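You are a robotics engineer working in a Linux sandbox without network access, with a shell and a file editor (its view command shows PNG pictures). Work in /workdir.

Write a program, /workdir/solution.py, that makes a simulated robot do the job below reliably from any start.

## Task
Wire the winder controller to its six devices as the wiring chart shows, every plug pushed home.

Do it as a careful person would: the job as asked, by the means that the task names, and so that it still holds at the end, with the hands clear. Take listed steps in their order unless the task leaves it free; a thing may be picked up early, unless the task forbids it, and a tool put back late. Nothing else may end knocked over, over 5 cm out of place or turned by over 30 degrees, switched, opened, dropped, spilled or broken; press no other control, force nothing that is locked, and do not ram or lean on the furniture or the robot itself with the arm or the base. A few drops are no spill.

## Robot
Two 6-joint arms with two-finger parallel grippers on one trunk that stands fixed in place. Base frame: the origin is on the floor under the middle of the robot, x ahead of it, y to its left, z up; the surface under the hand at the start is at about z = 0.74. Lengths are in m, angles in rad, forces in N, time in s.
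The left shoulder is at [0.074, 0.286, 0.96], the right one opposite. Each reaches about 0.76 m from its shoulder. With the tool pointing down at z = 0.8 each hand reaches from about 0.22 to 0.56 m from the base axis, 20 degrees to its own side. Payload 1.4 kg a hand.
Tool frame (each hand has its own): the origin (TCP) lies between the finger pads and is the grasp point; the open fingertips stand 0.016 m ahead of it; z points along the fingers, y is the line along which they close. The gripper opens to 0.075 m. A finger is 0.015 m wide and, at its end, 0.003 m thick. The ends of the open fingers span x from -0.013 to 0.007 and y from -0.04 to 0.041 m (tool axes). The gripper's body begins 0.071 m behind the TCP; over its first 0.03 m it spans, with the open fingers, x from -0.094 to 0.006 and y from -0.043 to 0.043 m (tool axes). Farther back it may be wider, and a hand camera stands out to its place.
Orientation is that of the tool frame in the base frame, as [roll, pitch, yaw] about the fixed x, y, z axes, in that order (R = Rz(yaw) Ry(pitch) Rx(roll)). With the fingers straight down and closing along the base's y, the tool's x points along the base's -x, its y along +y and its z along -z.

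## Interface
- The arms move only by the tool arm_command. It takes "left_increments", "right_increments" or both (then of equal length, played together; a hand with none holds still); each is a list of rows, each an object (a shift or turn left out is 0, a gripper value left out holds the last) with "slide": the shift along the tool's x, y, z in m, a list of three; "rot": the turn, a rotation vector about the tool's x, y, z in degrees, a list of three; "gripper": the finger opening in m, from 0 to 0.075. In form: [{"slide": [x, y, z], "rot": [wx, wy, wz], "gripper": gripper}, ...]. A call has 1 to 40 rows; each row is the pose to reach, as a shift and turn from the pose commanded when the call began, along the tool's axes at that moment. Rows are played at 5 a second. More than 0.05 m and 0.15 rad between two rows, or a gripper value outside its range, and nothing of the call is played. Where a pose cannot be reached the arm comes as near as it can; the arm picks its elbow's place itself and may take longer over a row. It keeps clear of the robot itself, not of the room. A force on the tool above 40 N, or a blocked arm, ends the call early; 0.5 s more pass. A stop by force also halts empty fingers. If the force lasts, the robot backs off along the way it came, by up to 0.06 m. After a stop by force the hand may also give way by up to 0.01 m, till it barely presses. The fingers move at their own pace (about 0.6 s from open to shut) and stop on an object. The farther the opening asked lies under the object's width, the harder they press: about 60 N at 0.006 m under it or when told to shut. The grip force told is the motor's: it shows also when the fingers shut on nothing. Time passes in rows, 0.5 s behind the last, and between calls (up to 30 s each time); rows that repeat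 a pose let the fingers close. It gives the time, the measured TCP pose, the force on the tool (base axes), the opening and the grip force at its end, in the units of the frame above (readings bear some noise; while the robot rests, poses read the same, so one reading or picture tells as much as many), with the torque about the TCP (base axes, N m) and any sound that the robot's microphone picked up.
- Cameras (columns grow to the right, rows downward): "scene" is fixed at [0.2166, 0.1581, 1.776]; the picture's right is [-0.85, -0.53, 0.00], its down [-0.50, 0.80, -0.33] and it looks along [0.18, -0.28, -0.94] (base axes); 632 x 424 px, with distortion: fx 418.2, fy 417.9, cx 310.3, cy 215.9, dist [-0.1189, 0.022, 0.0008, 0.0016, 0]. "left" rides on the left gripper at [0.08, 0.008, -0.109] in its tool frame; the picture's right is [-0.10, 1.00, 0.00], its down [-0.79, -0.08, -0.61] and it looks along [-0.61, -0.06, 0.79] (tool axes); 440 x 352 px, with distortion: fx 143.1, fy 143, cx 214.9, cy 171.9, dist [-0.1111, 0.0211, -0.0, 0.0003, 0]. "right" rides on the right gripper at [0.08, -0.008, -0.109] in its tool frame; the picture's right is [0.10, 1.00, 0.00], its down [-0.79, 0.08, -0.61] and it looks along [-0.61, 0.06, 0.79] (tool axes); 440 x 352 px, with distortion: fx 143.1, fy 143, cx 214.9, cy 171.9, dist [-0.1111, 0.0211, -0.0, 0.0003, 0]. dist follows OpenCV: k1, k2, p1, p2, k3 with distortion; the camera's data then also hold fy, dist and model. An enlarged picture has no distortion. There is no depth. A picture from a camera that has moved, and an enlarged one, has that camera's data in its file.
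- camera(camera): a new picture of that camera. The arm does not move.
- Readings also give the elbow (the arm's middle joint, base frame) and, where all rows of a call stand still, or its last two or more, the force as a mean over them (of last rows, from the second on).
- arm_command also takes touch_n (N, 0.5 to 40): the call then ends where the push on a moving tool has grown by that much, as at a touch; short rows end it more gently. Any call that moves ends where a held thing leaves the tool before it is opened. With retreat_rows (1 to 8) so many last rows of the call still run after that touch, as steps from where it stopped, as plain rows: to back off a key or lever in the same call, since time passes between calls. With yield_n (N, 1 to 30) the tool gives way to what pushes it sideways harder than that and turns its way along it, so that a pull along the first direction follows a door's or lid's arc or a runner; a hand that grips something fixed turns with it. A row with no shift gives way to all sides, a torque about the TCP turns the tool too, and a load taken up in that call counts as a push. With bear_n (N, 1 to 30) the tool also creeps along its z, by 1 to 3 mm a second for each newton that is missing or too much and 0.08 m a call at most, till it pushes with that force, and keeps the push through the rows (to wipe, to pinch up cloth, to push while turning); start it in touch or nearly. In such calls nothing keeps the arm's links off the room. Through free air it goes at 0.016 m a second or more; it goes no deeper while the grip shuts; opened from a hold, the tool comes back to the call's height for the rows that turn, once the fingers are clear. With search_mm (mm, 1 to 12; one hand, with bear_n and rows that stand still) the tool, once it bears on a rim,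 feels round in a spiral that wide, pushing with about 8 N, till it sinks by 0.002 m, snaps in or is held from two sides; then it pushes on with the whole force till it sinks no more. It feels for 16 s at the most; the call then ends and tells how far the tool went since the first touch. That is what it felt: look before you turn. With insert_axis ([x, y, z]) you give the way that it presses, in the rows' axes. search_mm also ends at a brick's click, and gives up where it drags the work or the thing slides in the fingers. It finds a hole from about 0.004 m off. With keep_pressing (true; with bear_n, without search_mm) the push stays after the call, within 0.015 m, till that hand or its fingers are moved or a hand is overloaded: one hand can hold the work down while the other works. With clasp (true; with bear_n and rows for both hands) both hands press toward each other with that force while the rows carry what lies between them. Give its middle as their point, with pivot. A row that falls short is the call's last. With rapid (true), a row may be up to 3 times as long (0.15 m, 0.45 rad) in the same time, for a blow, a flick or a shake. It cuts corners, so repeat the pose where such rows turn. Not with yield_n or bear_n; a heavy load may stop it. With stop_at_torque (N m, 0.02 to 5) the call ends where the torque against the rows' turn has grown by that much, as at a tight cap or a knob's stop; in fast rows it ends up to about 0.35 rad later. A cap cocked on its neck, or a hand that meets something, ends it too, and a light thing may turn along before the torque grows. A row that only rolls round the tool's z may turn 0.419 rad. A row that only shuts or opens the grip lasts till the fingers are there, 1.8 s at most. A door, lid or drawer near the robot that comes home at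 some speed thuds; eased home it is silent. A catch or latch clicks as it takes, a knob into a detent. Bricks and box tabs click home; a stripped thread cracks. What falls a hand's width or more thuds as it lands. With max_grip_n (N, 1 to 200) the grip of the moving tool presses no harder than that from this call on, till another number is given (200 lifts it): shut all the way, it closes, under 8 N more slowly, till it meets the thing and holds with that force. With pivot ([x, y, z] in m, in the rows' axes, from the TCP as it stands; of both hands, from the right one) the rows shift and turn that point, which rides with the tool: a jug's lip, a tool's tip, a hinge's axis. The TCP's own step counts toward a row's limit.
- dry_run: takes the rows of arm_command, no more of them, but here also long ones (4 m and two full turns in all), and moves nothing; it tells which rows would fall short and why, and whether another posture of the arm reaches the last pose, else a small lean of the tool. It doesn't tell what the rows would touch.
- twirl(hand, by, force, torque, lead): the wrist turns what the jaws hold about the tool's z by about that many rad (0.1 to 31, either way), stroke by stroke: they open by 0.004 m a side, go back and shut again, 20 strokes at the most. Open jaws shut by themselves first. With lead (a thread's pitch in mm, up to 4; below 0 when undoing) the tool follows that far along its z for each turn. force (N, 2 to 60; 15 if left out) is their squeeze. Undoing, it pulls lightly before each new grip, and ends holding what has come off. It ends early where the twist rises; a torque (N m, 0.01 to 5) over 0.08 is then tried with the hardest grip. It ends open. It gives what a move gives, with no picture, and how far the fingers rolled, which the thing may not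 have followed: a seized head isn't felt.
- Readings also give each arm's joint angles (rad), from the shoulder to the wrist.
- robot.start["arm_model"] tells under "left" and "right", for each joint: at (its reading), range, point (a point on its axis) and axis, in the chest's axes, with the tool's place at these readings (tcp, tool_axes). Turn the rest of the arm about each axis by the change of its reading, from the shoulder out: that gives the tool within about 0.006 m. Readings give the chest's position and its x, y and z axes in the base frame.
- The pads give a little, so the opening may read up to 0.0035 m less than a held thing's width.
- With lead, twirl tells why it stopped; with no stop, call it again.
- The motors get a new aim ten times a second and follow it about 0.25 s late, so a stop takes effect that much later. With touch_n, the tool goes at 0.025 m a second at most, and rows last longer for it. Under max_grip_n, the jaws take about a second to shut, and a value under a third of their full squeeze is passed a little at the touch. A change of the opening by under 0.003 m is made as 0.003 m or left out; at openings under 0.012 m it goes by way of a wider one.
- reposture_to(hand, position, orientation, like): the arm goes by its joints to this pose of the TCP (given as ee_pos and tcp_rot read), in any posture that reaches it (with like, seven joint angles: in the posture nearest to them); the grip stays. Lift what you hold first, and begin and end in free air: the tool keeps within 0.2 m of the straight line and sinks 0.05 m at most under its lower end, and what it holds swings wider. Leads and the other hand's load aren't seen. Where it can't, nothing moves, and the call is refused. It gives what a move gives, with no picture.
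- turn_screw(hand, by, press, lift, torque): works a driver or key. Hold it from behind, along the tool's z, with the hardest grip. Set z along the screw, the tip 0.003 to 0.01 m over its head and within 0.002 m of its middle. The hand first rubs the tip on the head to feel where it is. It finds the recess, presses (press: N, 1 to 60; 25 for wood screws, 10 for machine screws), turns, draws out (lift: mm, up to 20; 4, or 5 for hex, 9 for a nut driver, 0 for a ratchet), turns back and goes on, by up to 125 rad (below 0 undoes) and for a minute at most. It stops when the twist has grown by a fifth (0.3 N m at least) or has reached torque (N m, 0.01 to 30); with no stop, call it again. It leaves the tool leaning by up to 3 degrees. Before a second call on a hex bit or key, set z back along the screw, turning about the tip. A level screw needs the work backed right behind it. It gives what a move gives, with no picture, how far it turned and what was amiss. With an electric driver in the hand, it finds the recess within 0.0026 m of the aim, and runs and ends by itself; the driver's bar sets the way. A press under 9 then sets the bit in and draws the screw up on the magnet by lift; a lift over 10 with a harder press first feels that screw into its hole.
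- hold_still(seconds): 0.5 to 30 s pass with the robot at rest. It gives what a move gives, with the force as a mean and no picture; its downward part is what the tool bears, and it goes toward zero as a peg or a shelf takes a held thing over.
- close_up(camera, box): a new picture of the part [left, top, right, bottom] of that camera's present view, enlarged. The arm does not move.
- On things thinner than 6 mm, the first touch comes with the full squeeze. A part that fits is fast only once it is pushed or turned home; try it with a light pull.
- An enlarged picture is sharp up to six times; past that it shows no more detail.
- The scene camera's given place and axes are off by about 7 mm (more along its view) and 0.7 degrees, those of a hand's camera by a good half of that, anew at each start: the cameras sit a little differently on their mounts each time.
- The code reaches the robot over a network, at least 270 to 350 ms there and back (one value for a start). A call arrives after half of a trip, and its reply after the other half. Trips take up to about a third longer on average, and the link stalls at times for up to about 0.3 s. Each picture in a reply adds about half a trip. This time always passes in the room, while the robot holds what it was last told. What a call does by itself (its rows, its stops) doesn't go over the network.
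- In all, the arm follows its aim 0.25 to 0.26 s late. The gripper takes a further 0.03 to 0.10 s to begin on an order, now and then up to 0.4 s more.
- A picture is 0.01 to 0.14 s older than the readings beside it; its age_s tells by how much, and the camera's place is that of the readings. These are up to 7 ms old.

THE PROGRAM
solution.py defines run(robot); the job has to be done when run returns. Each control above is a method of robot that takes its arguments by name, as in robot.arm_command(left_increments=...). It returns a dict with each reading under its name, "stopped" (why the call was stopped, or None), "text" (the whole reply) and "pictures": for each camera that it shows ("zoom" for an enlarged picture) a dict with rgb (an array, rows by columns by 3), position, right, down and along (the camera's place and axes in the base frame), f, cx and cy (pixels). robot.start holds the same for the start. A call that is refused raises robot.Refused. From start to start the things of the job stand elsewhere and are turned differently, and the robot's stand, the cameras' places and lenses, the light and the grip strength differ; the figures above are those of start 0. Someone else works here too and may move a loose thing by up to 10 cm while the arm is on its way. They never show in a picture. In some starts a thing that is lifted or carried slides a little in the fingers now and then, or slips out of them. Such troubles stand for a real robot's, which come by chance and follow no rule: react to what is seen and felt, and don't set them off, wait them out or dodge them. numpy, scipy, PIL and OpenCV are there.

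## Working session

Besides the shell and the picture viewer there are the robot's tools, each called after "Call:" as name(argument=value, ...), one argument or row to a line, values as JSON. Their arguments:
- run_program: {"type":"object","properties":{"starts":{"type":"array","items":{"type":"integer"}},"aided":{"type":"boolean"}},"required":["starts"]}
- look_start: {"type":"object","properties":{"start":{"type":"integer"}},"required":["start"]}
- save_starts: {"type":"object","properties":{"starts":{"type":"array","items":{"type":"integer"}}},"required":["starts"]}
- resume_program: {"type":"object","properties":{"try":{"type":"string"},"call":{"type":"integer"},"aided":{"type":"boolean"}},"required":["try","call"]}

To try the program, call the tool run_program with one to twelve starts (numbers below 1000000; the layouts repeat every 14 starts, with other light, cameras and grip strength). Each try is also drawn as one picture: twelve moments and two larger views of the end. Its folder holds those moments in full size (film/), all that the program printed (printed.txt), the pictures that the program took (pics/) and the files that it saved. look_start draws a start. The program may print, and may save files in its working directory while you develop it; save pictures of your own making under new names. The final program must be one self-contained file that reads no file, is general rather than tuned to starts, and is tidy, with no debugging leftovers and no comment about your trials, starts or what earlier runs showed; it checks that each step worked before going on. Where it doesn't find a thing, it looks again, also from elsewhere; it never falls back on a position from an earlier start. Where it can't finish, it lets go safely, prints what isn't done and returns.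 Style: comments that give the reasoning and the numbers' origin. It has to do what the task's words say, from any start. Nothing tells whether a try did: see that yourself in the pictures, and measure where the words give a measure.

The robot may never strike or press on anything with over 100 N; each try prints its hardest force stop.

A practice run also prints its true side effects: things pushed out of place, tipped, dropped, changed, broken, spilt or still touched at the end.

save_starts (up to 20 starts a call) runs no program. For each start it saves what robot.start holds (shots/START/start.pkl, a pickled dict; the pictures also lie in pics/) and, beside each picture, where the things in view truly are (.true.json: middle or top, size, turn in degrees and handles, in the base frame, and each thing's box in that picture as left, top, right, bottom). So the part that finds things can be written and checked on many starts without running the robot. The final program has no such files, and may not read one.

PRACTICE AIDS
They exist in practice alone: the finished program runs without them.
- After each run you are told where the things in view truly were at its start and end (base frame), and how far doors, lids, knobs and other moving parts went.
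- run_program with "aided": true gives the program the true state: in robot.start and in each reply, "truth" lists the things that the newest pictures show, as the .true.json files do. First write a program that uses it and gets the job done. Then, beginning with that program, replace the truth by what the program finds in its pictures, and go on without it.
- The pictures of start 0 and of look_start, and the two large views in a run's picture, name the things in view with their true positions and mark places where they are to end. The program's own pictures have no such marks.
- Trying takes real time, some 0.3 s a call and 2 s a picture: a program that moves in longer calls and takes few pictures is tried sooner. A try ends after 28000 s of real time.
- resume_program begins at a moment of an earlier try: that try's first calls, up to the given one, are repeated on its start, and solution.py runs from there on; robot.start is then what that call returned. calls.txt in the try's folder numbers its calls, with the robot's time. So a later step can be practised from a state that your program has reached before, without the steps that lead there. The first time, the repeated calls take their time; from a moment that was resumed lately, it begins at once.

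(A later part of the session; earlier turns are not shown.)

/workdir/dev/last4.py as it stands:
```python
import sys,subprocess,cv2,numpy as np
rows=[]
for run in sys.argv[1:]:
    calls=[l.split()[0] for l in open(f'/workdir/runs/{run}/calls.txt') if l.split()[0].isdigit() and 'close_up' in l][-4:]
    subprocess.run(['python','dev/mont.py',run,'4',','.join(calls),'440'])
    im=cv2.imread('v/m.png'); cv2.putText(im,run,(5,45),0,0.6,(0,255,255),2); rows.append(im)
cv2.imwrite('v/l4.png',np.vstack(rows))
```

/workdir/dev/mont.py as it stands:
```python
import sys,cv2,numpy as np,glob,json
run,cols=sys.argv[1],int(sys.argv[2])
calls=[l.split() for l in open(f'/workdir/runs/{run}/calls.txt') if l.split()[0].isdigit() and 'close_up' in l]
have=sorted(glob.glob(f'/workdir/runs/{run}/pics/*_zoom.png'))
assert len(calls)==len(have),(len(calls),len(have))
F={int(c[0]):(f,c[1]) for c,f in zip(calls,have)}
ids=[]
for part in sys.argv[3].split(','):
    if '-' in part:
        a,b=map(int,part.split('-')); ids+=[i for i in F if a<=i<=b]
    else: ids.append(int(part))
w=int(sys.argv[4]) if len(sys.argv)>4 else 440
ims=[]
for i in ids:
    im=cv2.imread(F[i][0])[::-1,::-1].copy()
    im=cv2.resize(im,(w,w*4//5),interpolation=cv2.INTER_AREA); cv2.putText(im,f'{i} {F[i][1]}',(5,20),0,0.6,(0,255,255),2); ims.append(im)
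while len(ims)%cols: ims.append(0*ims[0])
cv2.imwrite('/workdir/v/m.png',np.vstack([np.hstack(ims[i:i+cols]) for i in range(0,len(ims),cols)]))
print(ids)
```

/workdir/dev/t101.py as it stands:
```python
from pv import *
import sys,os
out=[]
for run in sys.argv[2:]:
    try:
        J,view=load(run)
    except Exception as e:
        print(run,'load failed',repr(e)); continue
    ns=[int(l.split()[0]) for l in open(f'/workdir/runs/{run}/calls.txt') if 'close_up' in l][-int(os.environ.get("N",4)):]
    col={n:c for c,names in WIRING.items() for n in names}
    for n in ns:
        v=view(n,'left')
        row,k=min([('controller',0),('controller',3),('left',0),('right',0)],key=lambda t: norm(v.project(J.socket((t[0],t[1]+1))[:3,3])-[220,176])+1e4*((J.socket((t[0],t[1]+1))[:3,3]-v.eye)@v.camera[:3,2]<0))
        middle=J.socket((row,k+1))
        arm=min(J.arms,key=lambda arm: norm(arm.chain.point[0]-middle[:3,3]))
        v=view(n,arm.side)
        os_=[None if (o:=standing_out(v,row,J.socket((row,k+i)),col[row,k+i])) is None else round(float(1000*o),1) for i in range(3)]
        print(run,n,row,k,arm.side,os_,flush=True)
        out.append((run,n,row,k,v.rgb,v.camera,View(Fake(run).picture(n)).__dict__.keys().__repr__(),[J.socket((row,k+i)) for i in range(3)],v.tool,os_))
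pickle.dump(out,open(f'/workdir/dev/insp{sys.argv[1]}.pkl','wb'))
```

View /workdir/v/m.png

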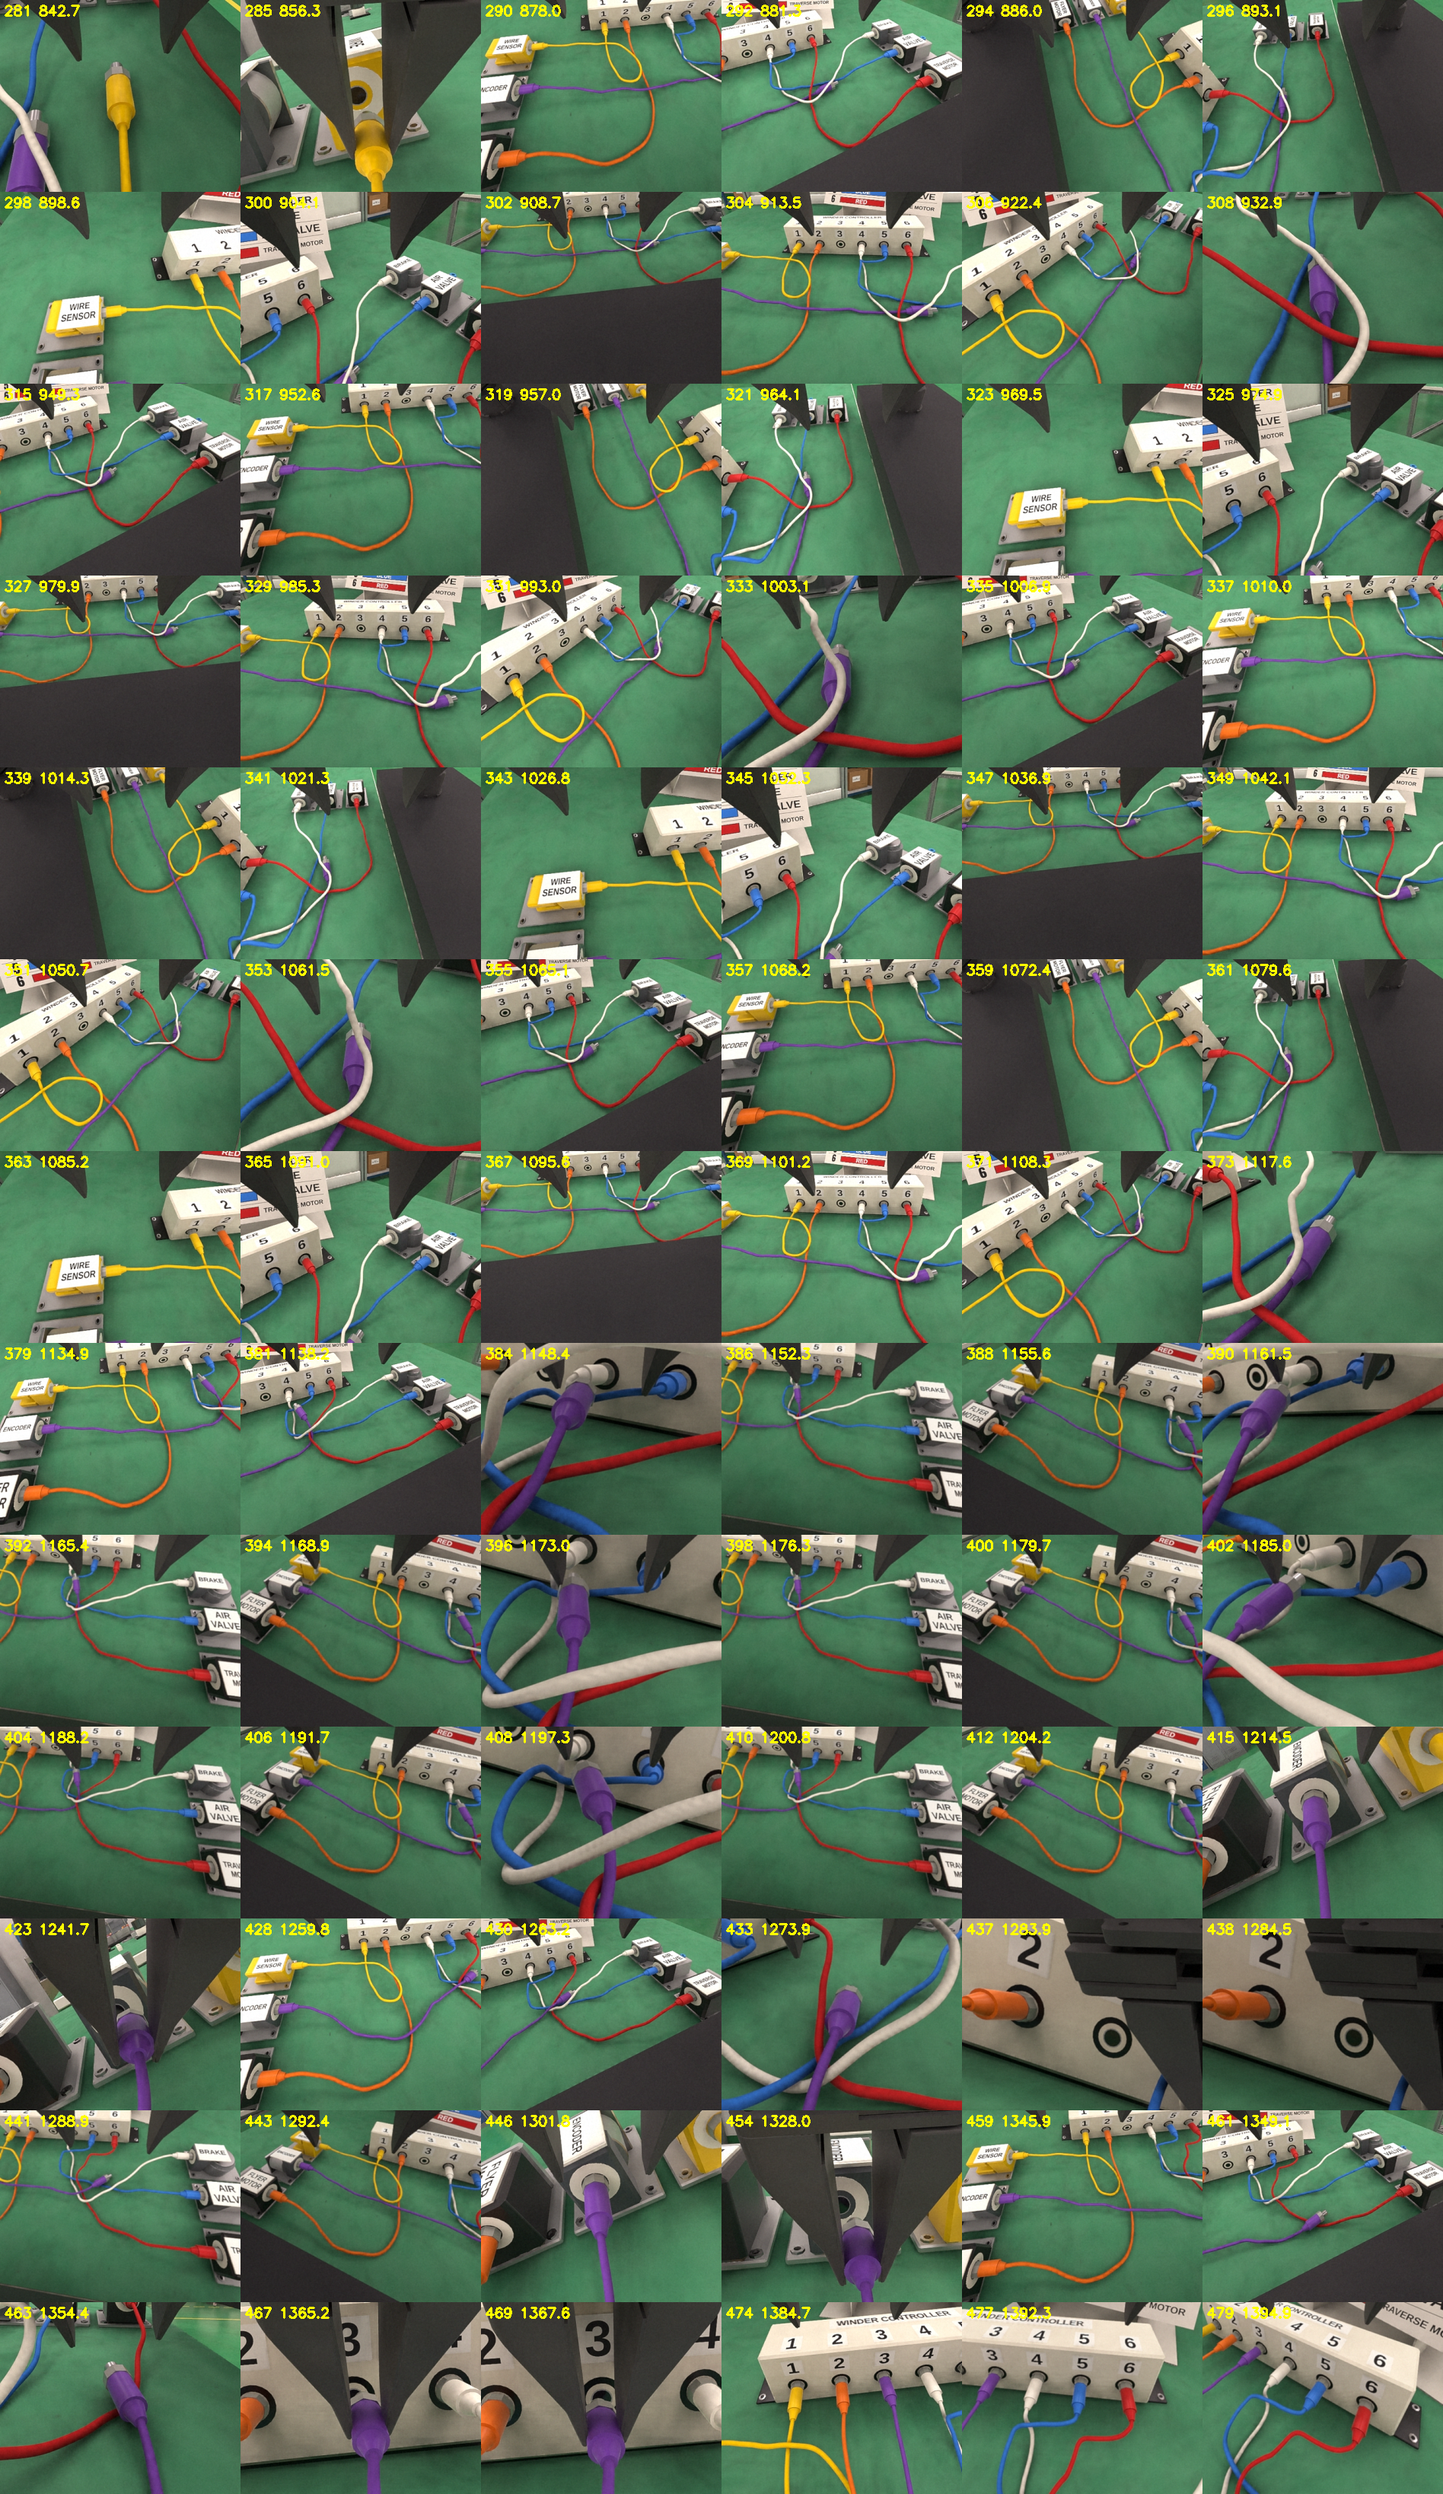

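Call:
run_program(
  starts=[153,154,156,161,157],
)

```text
start 153: the program ran to its end; ended at 976 s after 323 calls; force stops 0; side effects: none; picture: runs/058_start153/film.png
truly, at the start (base frame, m): orange lead middle [0.264, -0.052, 0.743]; orange plug middle [0.252, 0.182, 0.748], turned 3.0 degrees; orange plug middle [0.276, -0.285, 0.748], turned -177.0 degrees; purple lead middle [0.467, -0.056, 0.743]; purple plug middle [0.48, 0.178, 0.748], turned -6.0 degrees; purple plug middle [0.428, -0.283, 0.749], turned 155.0 degrees; yellow lead middle [0.287, -0.124, 0.743]; yellow plug middle [0.274, 0.109, 0.748], turned 3.0 degrees; yellow plug middle [0.3, -0.358, 0.748], turned -177.0 degrees; red lead middle [0.207, -0.097, 0.743]; red plug middle [0.186, 0.136, 0.748], turned 5.0 degrees; red plug middle [0.228, -0.33, 0.748], turned -175.0 degrees; blue lead middle [0.447, -0.175, 0.743]; blue plug middle [0.422, 0.058, 0.748], turned 6.0 degrees; blue plug middle [0.468, -0.407, 0.748], turned -176.0 degrees; white lead middle [0.374, -0.139, 0.743]
truly, at the end (base frame, m): orange lead middle [0.274, 0.042, 0.759]; orange plug middle [0.235, 0.224, 0.782], turned 0.0 degrees; orange plug middle [0.454, -0.01, 0.782], turned -90.0 degrees; purple lead middle [0.32, 0.034, 0.759]; purple plug middle [0.325, 0.224, 0.782], turned -1.0 degrees; purple plug middle [0.454, -0.07, 0.782], turned -90.0 degrees; yellow lead middle [0.345, 0.078, 0.765]; yellow plug middle [0.415, 0.224, 0.782], turned 0.0 degrees; yellow plug middle [0.454, 0.05, 0.783], turned -89.0 degrees; red lead middle [0.285, -0.254, 0.76]; red plug middle [0.454, -0.25, 0.782], turned -91.0 degrees; red plug middle [0.235, -0.424, 0.782], turned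 -180.0 degrees; blue lead middle [0.318, -0.237, 0.757]; blue plug middle [0.454, -0.19, 0.782], turned -91.0 degrees; blue plug middle [0.325, -0.424, 0.782], turned -180.0 degrees; white lead middle [0.359, -0.233, 0.76]
The yellow lead goes from controller socket 1 to left socket 3
The orange lead goes from controller socket 2 to left socket 1
The purple lead goes from controller socket 3 to left socket 2
The white lead goes from controller socket 4 to right socket 1
The blue lead goes from controller socket 5 to right socket 2
The red lead goes from controller socket 6 to right socket 3
Connection of the blue lead by the right hand
Connection of the blue lead by the right hand
Connection of the white lead by the right hand
Connection of the white lead by the right hand
Connection of the purple lead by the right hand
Trouble: the purple lead slipped out of the fingers
Connection of the red lead by the right hand
Connection of the red lead by the right hand
Connection of the orange lead by the right hand
Connection of the orange lead by the right hand
Connection of the orange lead by the right hand
Connection of the orange lead by the right hand
Connection of the purple lead by the right hand
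Connection of the purple lead by the right hand
Connection of the purple lead by the right hand
Connection of the yellow lead by the right hand
Connection of the yellow lead by the left hand
Connection of the yellow lead by the right hand
Connection of the yellow lead by the left hand
All twelve plugs are home.

start 154: the program ran to its end; ended at 784 s after 285 calls; force stops 0; side effects: none; picture: runs/058_start154/film.png
truly, at the start (base frame, m): orange lead middle [0.342, -0.021, 0.743]; orange plug middle [0.319, 0.212, 0.748], turned 5.0 degrees; orange plug middle [0.364, -0.254, 0.748], turned -174.0 degrees; purple lead middle [0.52, -0.221, 0.743]; purple plug middle [0.467, 0.007, 0.748], turned 13.0 degrees; purple plug middle [0.573, -0.448, 0.748], turned -167.0 degrees; yellow lead middle [0.425, -0.181, 0.743]; yellow plug middle [0.401, 0.052, 0.748], turned 6.0 degrees; yellow plug middle [0.448, -0.413, 0.748], turned -175.0 degrees; red lead middle [0.302, -0.123, 0.743]; red plug middle [0.311, 0.111, 0.748], turned -2.0 degrees; red plug middle [0.292, -0.357, 0.748], turned 178.0 degrees; blue lead middle [0.527, -0.051, 0.743]; blue plug middle [0.537, 0.183, 0.748], turned -3.0 degrees; blue plug middle [0.516, -0.284, 0.749], turned 175.0 degrees; white lead middle [0.416, -0.035, 0.744]
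truly, at the end (base frame, m): orange lead middle [0.373, 0.043, 0.76]; orange plug middle [0.335, 0.224, 0.782], turned 0.0 degrees; orange plug middle [0.554, -0.01, 0.782], turned -90.0 degrees; purple lead middle [0.413, 0.025, 0.76]; purple plug middle [0.425, 0.224, 0.782], turned -1.0 degrees; purple plug middle [0.554, -0.07, 0.782], turned -89.0 degrees; yellow lead middle [0.447, 0.1, 0.771]; yellow plug middle [0.515, 0.224, 0.782], turned 0.0 degrees; yellow plug middle [0.554, 0.05, 0.782], turned -89.0 degrees; red lead middle [0.38, -0.258, 0.761]; red plug middle [0.335, -0.424, 0.782], turned 180.0 degrees; red plug middle [0.554, -0.25, 0.782], turned -90.0 degrees; blue lead middle [0.416, -0.237, 0.759]; blue plug middle [0.554, -0.19, 0.782], turned -91.0 degrees; blue plug middle [0.425, -0.424, 0.782], turned -180.0 degrees; white lead middle [0.458, -0.235, 0.76]
The yellow lead goes from controller socket 1 to left socket 3
The orange lead goes from controller socket 2 to left socket 1
The purple lead goes from controller socket 3 to left socket 2
The white lead goes from controller socket 4 to right socket 1
The blue lead goes from controller socket 5 to right socket 2
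The red lead goes from controller socket 6 to right socket 3
Connection of the blue lead by the right hand
Connection of the blue lead by the right hand
Connection of the white lead by the right hand
Connection of the white lead by the right hand
Connection of the purple lead by the right hand
Connection of the purple lead by the right hand
Connection of the red lead by the right hand
Connection of the red lead by the right hand
Connection of the orange lead by the right hand
Connection of the orange lead by the right hand
Trouble: the orange plug cannot be pushed home as it is held
Connection of the orange lead by the left hand
Connection of the yellow lead by the right hand
Relaying of the yellow lead by the left hand
Relaying of the yellow lead by the left hand
Relaying of the yellow lead by the left hand
Relaying of the yellow lead by the right hand
Connection of the yellow lead by the left hand
All twelve plugs are home.

start 156: the program ran to its end; ended at 933 s after 313 calls; force stops 0; side effects: none; picture: runs/058_start156/film.png
truly, at the start (base frame, m): orange lead middle [0.286, -0.022, 0.743]; orange plug middle [0.298, 0.212, 0.748], turned -3.0 degrees; orange plug middle [0.275, -0.256, 0.748], turned 177.0 degrees; purple lead middle [0.41, -0.134, 0.744]; purple plug middle [0.46, 0.094, 0.748], turned -8.0 degrees; purple plug middle [0.375, -0.364, 0.748], turned -177.0 degrees; yellow lead middle [0.305, -0.154, 0.743]; yellow plug middle [0.297, 0.08, 0.748], turned -1.0 degrees; yellow plug middle [0.318, -0.388, 0.748], turned -177.0 degrees; red lead middle [0.221, -0.077, 0.743]; red plug middle [0.234, 0.157, 0.748], turned -3.0 degrees; red plug middle [0.207, -0.31, 0.748], turned 177.0 degrees; blue lead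 middle [0.408, -0.069, 0.744]; blue plug middle [0.401, 0.164, 0.748], turned -5.0 degrees; blue plug middle [0.426, -0.301, 0.748], turned -177.0 degrees; white lead middle [0.411, -0.013, 0.743]
truly, at the end (base frame, m): orange lead middle [0.274, 0.042, 0.76]; orange plug middle [0.235, 0.224, 0.782], turned 0.0 degrees; orange plug middle [0.454, -0.01, 0.782], turned -89.0 degrees; purple lead middle [0.313, 0.024, 0.76]; purple plug middle [0.454, -0.07, 0.782], turned -89.0 degrees; purple plug middle [0.325, 0.224, 0.782], turned 0.0 degrees; yellow lead middle [0.341, 0.086, 0.765]; yellow plug middle [0.415, 0.224, 0.782], turned 0.0 degrees; yellow plug middle [0.454, 0.05, 0.782], turned -90.0 degrees; red lead middle [0.283, -0.255, 0.76]; red plug middle [0.235, -0.424, 0.782], turned -180.0 degrees; red plug middle [0.454, -0.25, 0.782], turned -91.0 degrees; blue lead middle [0.312, -0.242, 0.759]; blue plug middle [0.325, -0.424, 0.782], turned -180.0 degrees; blue plug middle [0.454, -0.19, 0.782], turned -92.0 degrees; white lead middle [0.357, -0.236, 0.758]
The yellow lead goes from controller socket 1 to left socket 3
The orange lead goes from controller socket 2 to left socket 1
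The purple lead goes from controller socket 3 to left socket 2
The white lead goes from controller socket 4 to right socket 1
The blue lead goes from controller socket 5 to right socket 2
The red lead goes from controller socket 6 to right socket 3
Connection of the blue lead by the right hand
Connection of the blue lead by the right hand
Connection of the blue lead by the right hand
Connection of the white lead by the right hand
Connection of the white lead by the right hand
Connection of the red lead by the right hand
Connection of the red lead by the right hand
Connection of the orange lead by the right hand
Connection of the orange lead by the right hand
Connection of the orange lead by the right hand
Connection of the orange lead by the right hand
Connection of the yellow lead by the right hand
Trouble: the yellow plug did not go home
Connection of the purple lead by the right hand
Connection of the purple lead by the right hand
Connection of the yellow lead by the right hand
Connection of the yellow lead by the left hand
All twelve plugs are home.

start 161: the program ran to its end; ended at 952 s after 313 calls; force stops 0; side effects: none; picture: runs/058_start161/film.png
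truly, at the start (base frame, m): orange lead middle [0.258, -0.034, 0.743]; orange plug middle [0.265, 0.2, 0.748], turned -2.0 degrees; orange plug middle [0.251, -0.268, 0.748], turned 178.0 degrees; purple lead middle [0.426, -0.168, 0.744]; purple plug middle [0.455, 0.064, 0.748], turned -5.0 degrees; purple plug middle [0.422, -0.401, 0.748], turned -174.0 degrees; yellow lead middle [0.294, -0.146, 0.743]; yellow plug middle [0.285, 0.088, 0.748], turned 2.0 degrees; yellow plug middle [0.302, -0.38, 0.748], turned -178.0 degrees; red lead middle [0.203, -0.124, 0.743]; red plug middle [0.186, 0.109, 0.748], turned 4.0 degrees; red plug middle [0.219, -0.358, 0.748], turned -176.0 degrees; blue lead middle [0.438, -0.086, 0.743]; blue plug middle [0.409, 0.144, 0.748], turned 0.0 degrees; blue plug middle [0.453, -0.316, 0.748], turned 177.0 degrees; white lead middle [0.353, -0.033, 0.743]
truly, at the end (base frame, m): orange lead middle [0.273, 0.042, 0.759]; orange plug middle [0.235, 0.224, 0.782], turned 0.0 degrees; orange plug middle [0.454, -0.01, 0.782], turned -90.0 degrees; purple lead middle [0.314, 0.022, 0.763]; purple plug middle [0.454, -0.07, 0.782], turned -90.0 degrees; purple plug middle [0.325, 0.224, 0.782], turned 0.0 degrees; yellow lead middle [0.339, 0.092, 0.759]; yellow plug middle [0.415, 0.224, 0.782], turned -1.0 degrees; yellow plug middle [0.454, 0.05, 0.782], turned -90.0 degrees; red lead middle [0.286, -0.253, 0.761]; red plug middle [0.454, -0.25, 0.782], turned -91.0 degrees; red plug middle [0.235, -0.424, 0.782], turned -179.0 degrees; blue lead middle [0.314, -0.239, 0.759]; blue plug middle [0.325, -0.424, 0.782], turned -180.0 degrees; blue plug middle [0.454, -0.19, 0.782], turned -91.0 degrees; white lead middle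 [0.357, -0.236, 0.761]
The yellow lead goes from controller socket 1 to left socket 3
The orange lead goes from controller socket 2 to left socket 1
The purple lead goes from controller socket 3 to left socket 2
The white lead goes from controller socket 4 to right socket 1
The blue lead goes from controller socket 5 to right socket 2
The red lead goes from controller socket 6 to right socket 3
Connection of the blue lead by the right hand
Connection of the blue lead by the right hand
Connection of the red lead by the right hand
Connection of the red lead by the right hand
Connection of the orange lead by the right hand
Connection of the orange lead by the right hand
Connection of the yellow lead by the right hand
Connection of the yellow lead by the right hand
Connection of the yellow lead by the left hand
Connection of the purple lead by the right hand
Connection of the purple lead by the right hand
Connection of the purple lead by the right hand
Connection of the purple lead by the right hand
Connection of the white lead by the right hand
Connection of the white lead by the right hand
Connection of the white lead by the right hand
All twelve plugs are home.

start 157: the program ran to its end; ended at 1013 s after 345 calls; force stops 0; side effects: none; picture: runs/058_start157/film.png
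truly, at the start (base frame, m): orange lead middle [0.321, 0.0, 0.743]; orange plug middle [0.327, 0.234, 0.748], turned -2.0 degrees; orange plug middle [0.314, -0.233, 0.748], turned 178.0 degrees; purple lead middle [0.471, -0.119, 0.744]; purple plug middle [0.43, 0.111, 0.749], turned 19.0 degrees; purple plug middle [0.507, -0.35, 0.748], turned -167.0 degrees; yellow lead middle [0.377, -0.1, 0.743]; yellow plug middle [0.351, 0.132, 0.748], turned 7.0 degrees; yellow plug middle [0.404, -0.333, 0.748], turned -174.0 degrees; red lead middle [0.275, -0.079, 0.743]; red plug middle [0.24, 0.153, 0.748], turned 8.0 degrees; red plug middle [0.309, -0.31, 0.748], turned -172.0 degrees; blue lead middle [0.514, 0.058, 0.743]; blue plug middle [0.537, 0.291, 0.748], turned -8.0 degrees; blue plug middle [0.496, -0.175, 0.748], turned 178.0 degrees; white lead middle [0.453, 0.015, 0.744]
truly, at the end (base frame, m): orange lead middle [0.325, 0.088, 0.761]; orange plug middle [0.285, 0.274, 0.782], turned 0.0 degrees; orange plug middle [0.504, 0.04, 0.782], turned -89.0 degrees; purple lead middle [0.36, 0.078, 0.76]; purple plug middle [0.504, -0.02, 0.782], turned -90.0 degrees; purple plug middle [0.375, 0.274, 0.782], turned 0.0 degrees; yellow lead middle [0.392, 0.137, 0.761]; yellow plug middle [0.465, 0.274, 0.782], turned 0.0 degrees; yellow plug middle [0.504, 0.1, 0.782], turned -90.0 degrees; red lead middle [0.33, -0.208, 0.759]; red plug middle [0.504, -0.2, 0.782], turned -90.0 degrees; red plug middle [0.285, -0.374, 0.782], turned -179.0 degrees; blue lead middle [0.376, -0.197, 0.783]; blue plug middle [0.504, -0.14, 0.782], turned -91.0 degrees; blue plug middle [0.375, -0.374, 0.782], turned -180.0 degrees; white lead middle [0.407, -0.185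, 0.762]
The yellow lead goes from controller socket 1 to left socket 3
The orange lead goes from controller socket 2 to left socket 1
The purple lead goes from controller socket 3 to left socket 2
The white lead goes from controller socket 4 to right socket 1
The blue lead goes from controller socket 5 to right socket 2
The red lead goes from controller socket 6 to right socket 3
Connection of the purple lead by the right hand
Trouble: the purple plug did not go home
Connection of the red lead by the right hand
Connection of the red lead by the right hand
Connection of the blue lead by the left hand
Connection of the blue lead by the right hand
Connection of the white lead by the right hand
Connection of the white lead by the right hand
Connection of the purple lead by the left hand
Connection of the purple lead by the left hand
Connection of the orange lead by the right hand
Trouble: the orange plug did not go home
Connection of the orange lead by the left hand
Connection of the orange lead by the left hand
Trouble: the fingers were held up
Relaying of the orange lead by the right hand
Connection of the orange lead by the right hand
Connection of the yellow lead by the left hand
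Connection of the yellow lead by the left hand
All twelve plugs are home.
```

Call:
save_starts(
  starts=[153,154,156,161,157],
)

```text
shots/153: start.pkl, pics/000_scene.true.json, pics/000_right.true.json, pics/000_left.true.json
shots/154: start.pkl, pics/000_scene.true.json, pics/000_right.true.json, pics/000_left.true.json
shots/156: start.pkl, pics/000_scene.true.json, pics/000_right.true.json, pics/000_left.true.json
shots/161: start.pkl, pics/000_scene.true.json, pics/000_right.true.json, pics/000_left.true.json
shots/157: start.pkl, pics/000_scene.true.json, pics/000_right.true.json, pics/000_left.true.json
```

```bash
cd /workdir; cmp solution.py dev/final_E.py && cmp solution.py runs/058_start157/solution.py && echo "solution.py is the tried file"; python dev/last4.py 058_start153 058_start154 058_start156; cp v/l4.png v/l4a.png; python dev/last4.py 058_start161 058_start157; cp v/l4.png v/l4b.png; cd dev; (python t101.py 4 058_start153 058_start154 058_start156 > /tmp/a.txt 2>&1 &) ; python t101.py 5 058_start161 058_start157 2>&1 | grep -v survey; sleep 12; grep -v survey /tmp/a.txt; cd ..; cat runs/056_*/printed.txt runs/058_*/printed.txt | grep Trouble | sed -E 's/(red|blue|white|orange|purple|yellow)/X/; s/(left|right) hand/hand/g; s/row [0-9]+/row/g' | cut -c1-110 | sort | uniq -c | sort -rn; grep -n -i -E "open\(|dbg|debug|truth|start [0-9]|trial|pickle|json" solution.py; sed -n 1,30p solution.py
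python - <<'E'
import cv2,glob,numpy as np
ims=[]
for d in sorted(glob.glob('/workdir/runs/05[68]_start*')):
    im=cv2.imread(sorted(glob.glob(d+'/film/*.png'))[-1]); im=cv2.resize(im,(380,255),interpolation=cv2.INTER_AREA); cv2.putText(im,d[-3:],(5,20),0,0.6,(0,255,255),2); ims.append(im)
cv2.imwrite('/workdir/v/ends.png',np.vstack([np.hstack(ims[:5]),np.hstack(ims[5:])]))
E
```

```text
solution.py is the tried file
[315, 317, 319, 322]
[277, 280, 282, 284]
[305, 307, 309, 312]
[304, 306, 309, 312]
[336, 339, 341, 344]
058_start161 304 controller 3 right [-0.2, -0.1, 0.0]
058_start161 306 controller 0 right [0.2, 0.6, -0.2]
058_start161 309 left 0 left [0.2, -0.1, 0.1]
058_start161 312 right 0 right [0.4, -0.1, 0.3]
058_start157 336 controller 0 left [-0.4, -0.6, -0.3]
058_start157 339 controller 3 right [-0.4, 0.7, -0.5]
058_start157 341 right 0 right [0.2, -0.2, 0.3]
058_start157 344 left 0 left [0.2, -0.4, 0.3]
058_start153 315 controller 0 right [-0.2, 0.3, -0.2]
058_start153 317 controller 3 right [0.1, -0.2, -0.3]
058_start153 319 right 0 right [-0.0, -0.2, -0.0]
058_start153 322 left 0 left [0.6, -0.1, 0.4]
058_start154 277 left 0 left [0.2, -0.0, 0.3]
058_start154 280 controller 0 right [0.7, 0.1, 0.1]
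058_start154 282 controller 3 right [0.2, -0.4, -0.5]
058_start154 284 right 0 right [0.3, -0.1, -0.3]
058_start156 305 controller 0 right [0.1, 0.1, -0.3]
058_start156 307 controller 3 right [0.1, 0.2, 0.0]
058_start156 309 right 0 right [-0.2, -0.4, -0.3]
058_start156 312 left 0 left [-0.0, -0.4, -0.2]
      7 Trouble: the X plug is no longer where it was seen
      4 Trouble: the X plug did not go home
      3 Trouble: the X lead slipped out of the fingers
      2 Trouble: the X plug cannot be pushed home as it is held
      2 Trouble: the X lead does not reach its socket
      1 Trouble: the hand was stopped on its way: stopped in row (hand): the force on the tool passed its limit at 41 
      1 Trouble: the hand was stopped on its way: stopped in row (hand): the arm was blocked; the commanded pose is no
      1 Trouble: the hand was stopped on its way: row (row: the arm would meet the robot's body; short by 0.01 m and 0
      1 Trouble: the fingers were held up
"""Wires the winder controller to its six devices as the wiring chart shows.

1. Both hand cameras look at the three rows of sockets. The rings printed round them give the sockets' places,
   and also calibrate the arms, whose readings are off by some degrees.
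2. The chart is read: each row's colour, and its device's name, which is compared with the labels on the devices.
3. Lead by lead, pictures from above show the loose plugs and the cords, and the lead, hand and grasp with the most
   room are chosen. The lead is hoisted clear by one plug and laid down on top of the others, so that its second
   plug can be taken too. Before each push the hand's camera sees pin and hole together; a snap tells that it is home.
4. Every socket is looked at. A plug that stands out is pushed again, and one that is missing is plugged in anew.

Lengths are in m, angles in rad and forces in N unless said otherwise. Poses are 4 x 4 matrices in the base frame.
"""
import functools
import itertools
import math
from collections import Counter, namedtuple

import cv2
import numpy as np
from scipy.ndimage import map_coordinates
from scipy.optimize import linear_sum_assignment
from scipy.sparse.csgraph import dijkstra, minimum_spanning_tree
from scipy.spatial.distance import cdist
from scipy.spatial.transform import Rotation

rad = math.radians
AHEAD, ACROSS, UP = np.eye(3)

# ---- Sizes of the parts (m), measured in enlarged pictures -------------------------------
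BENCH_Z = 0.74
```

View /workdir/v/l4a.png

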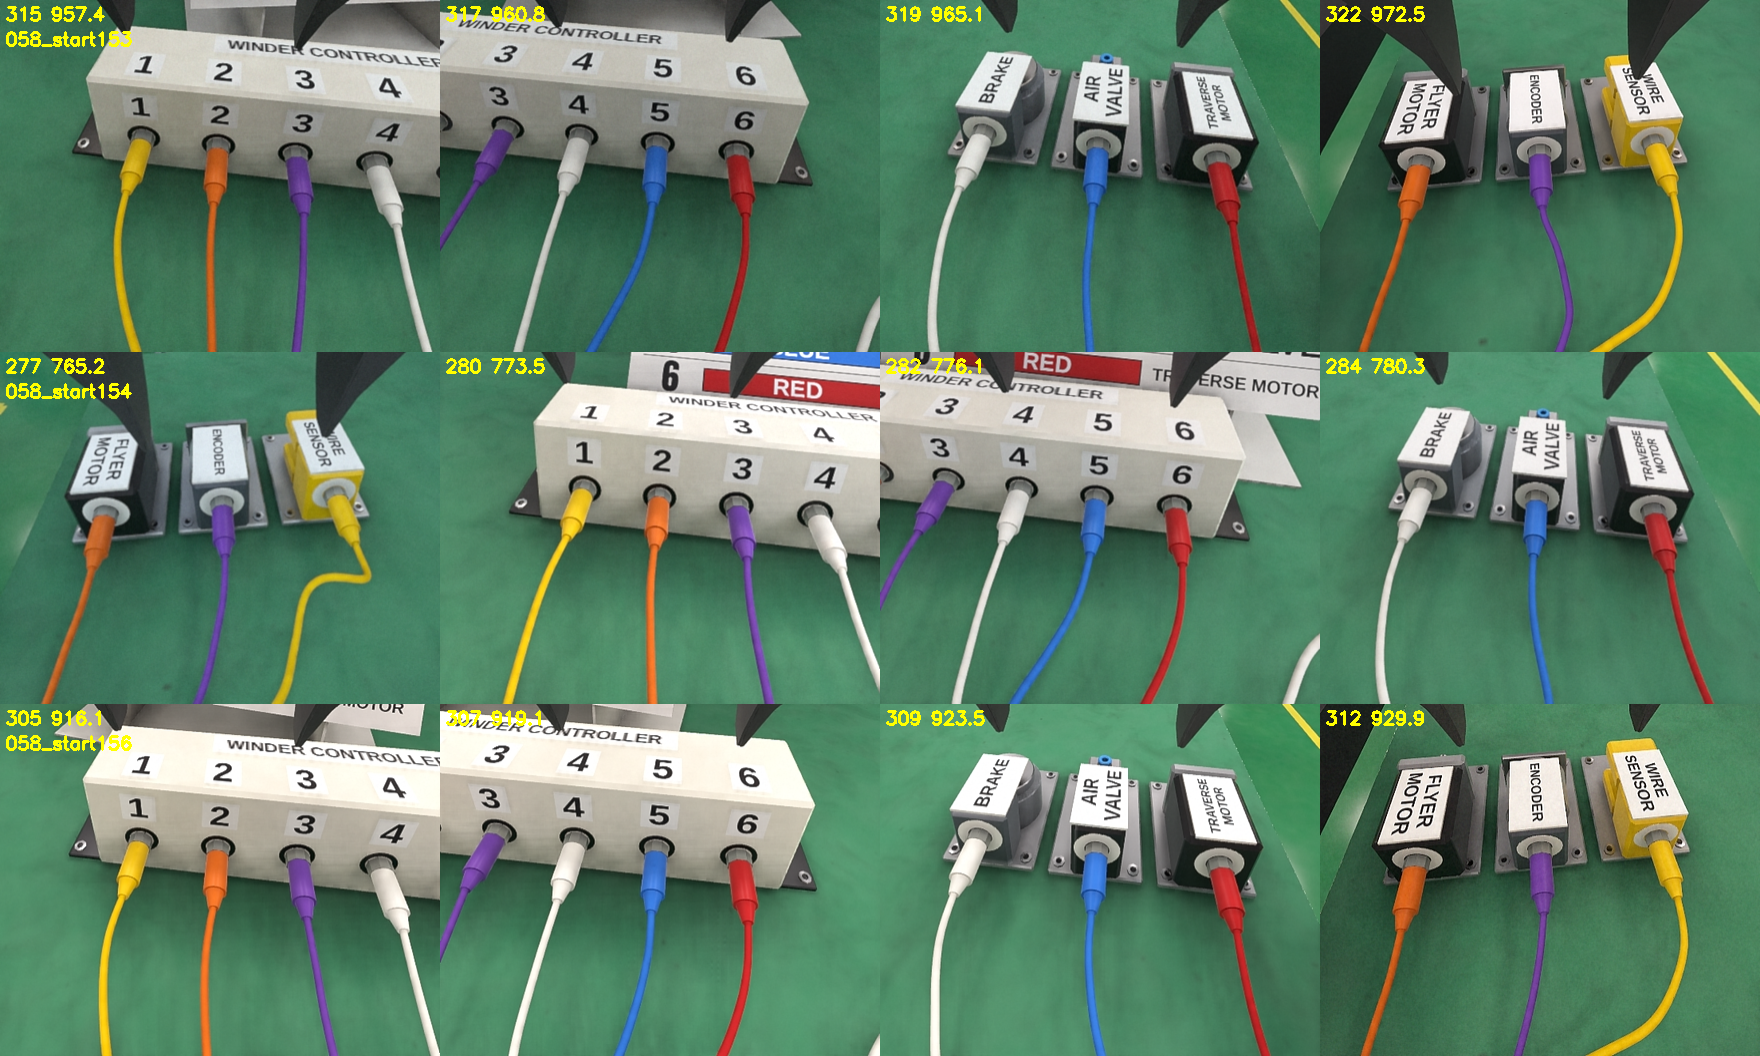

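View /workdir/v/l4b.png

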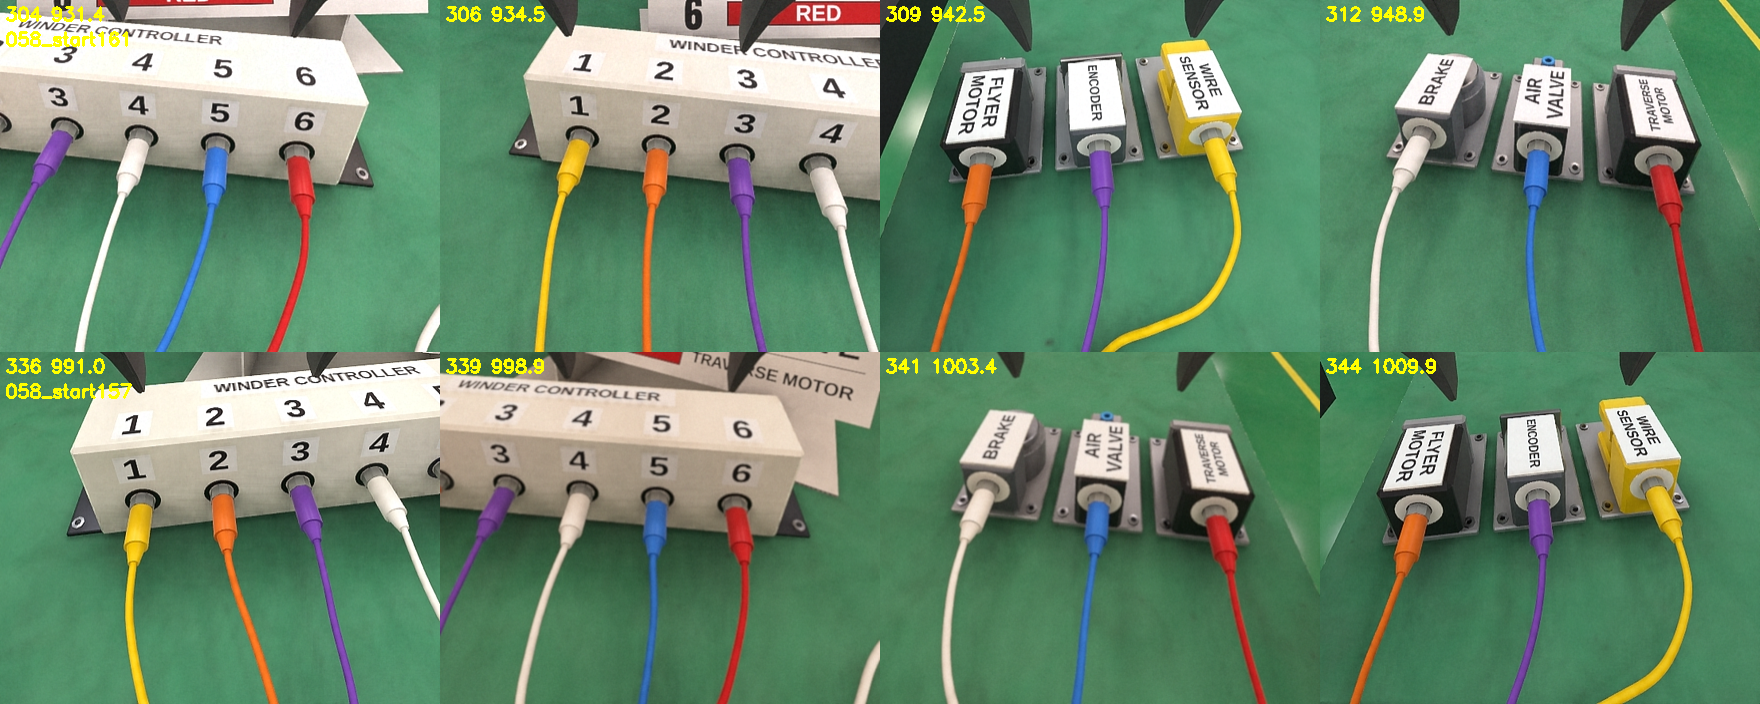

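View /workdir/v/ends.png

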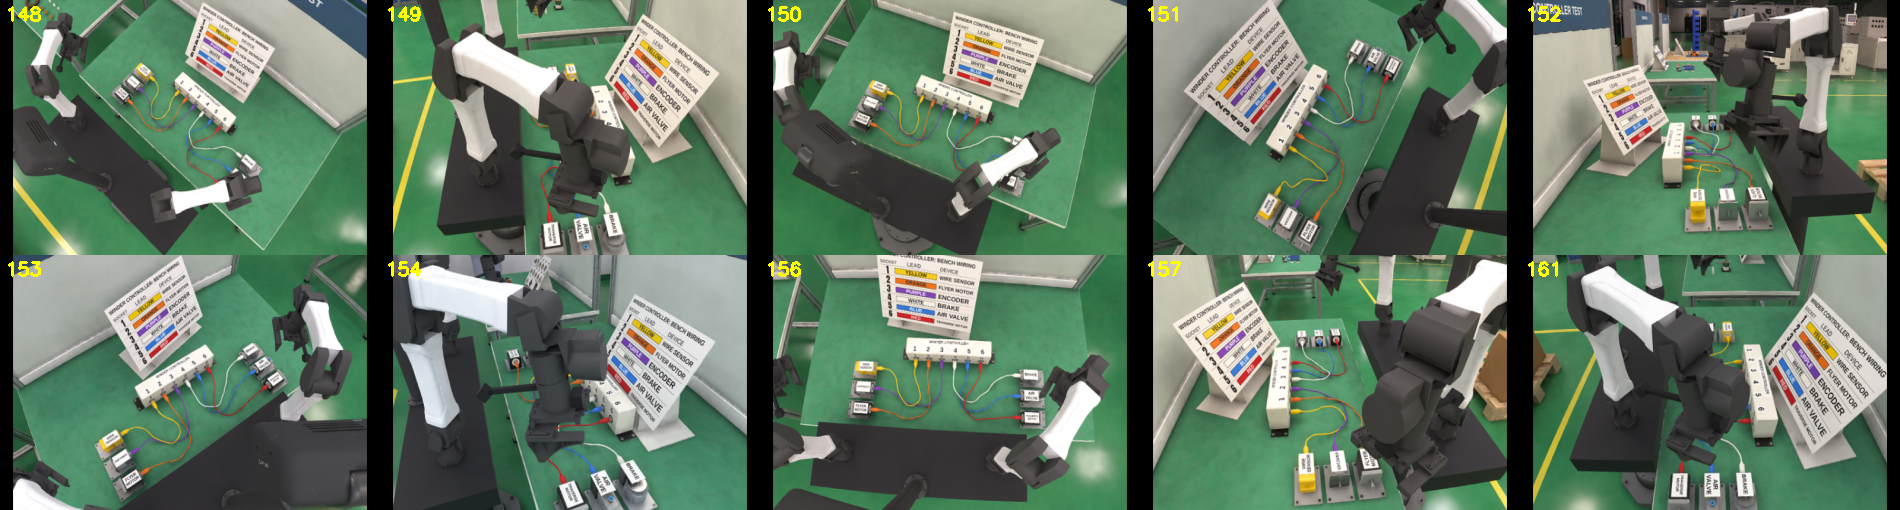

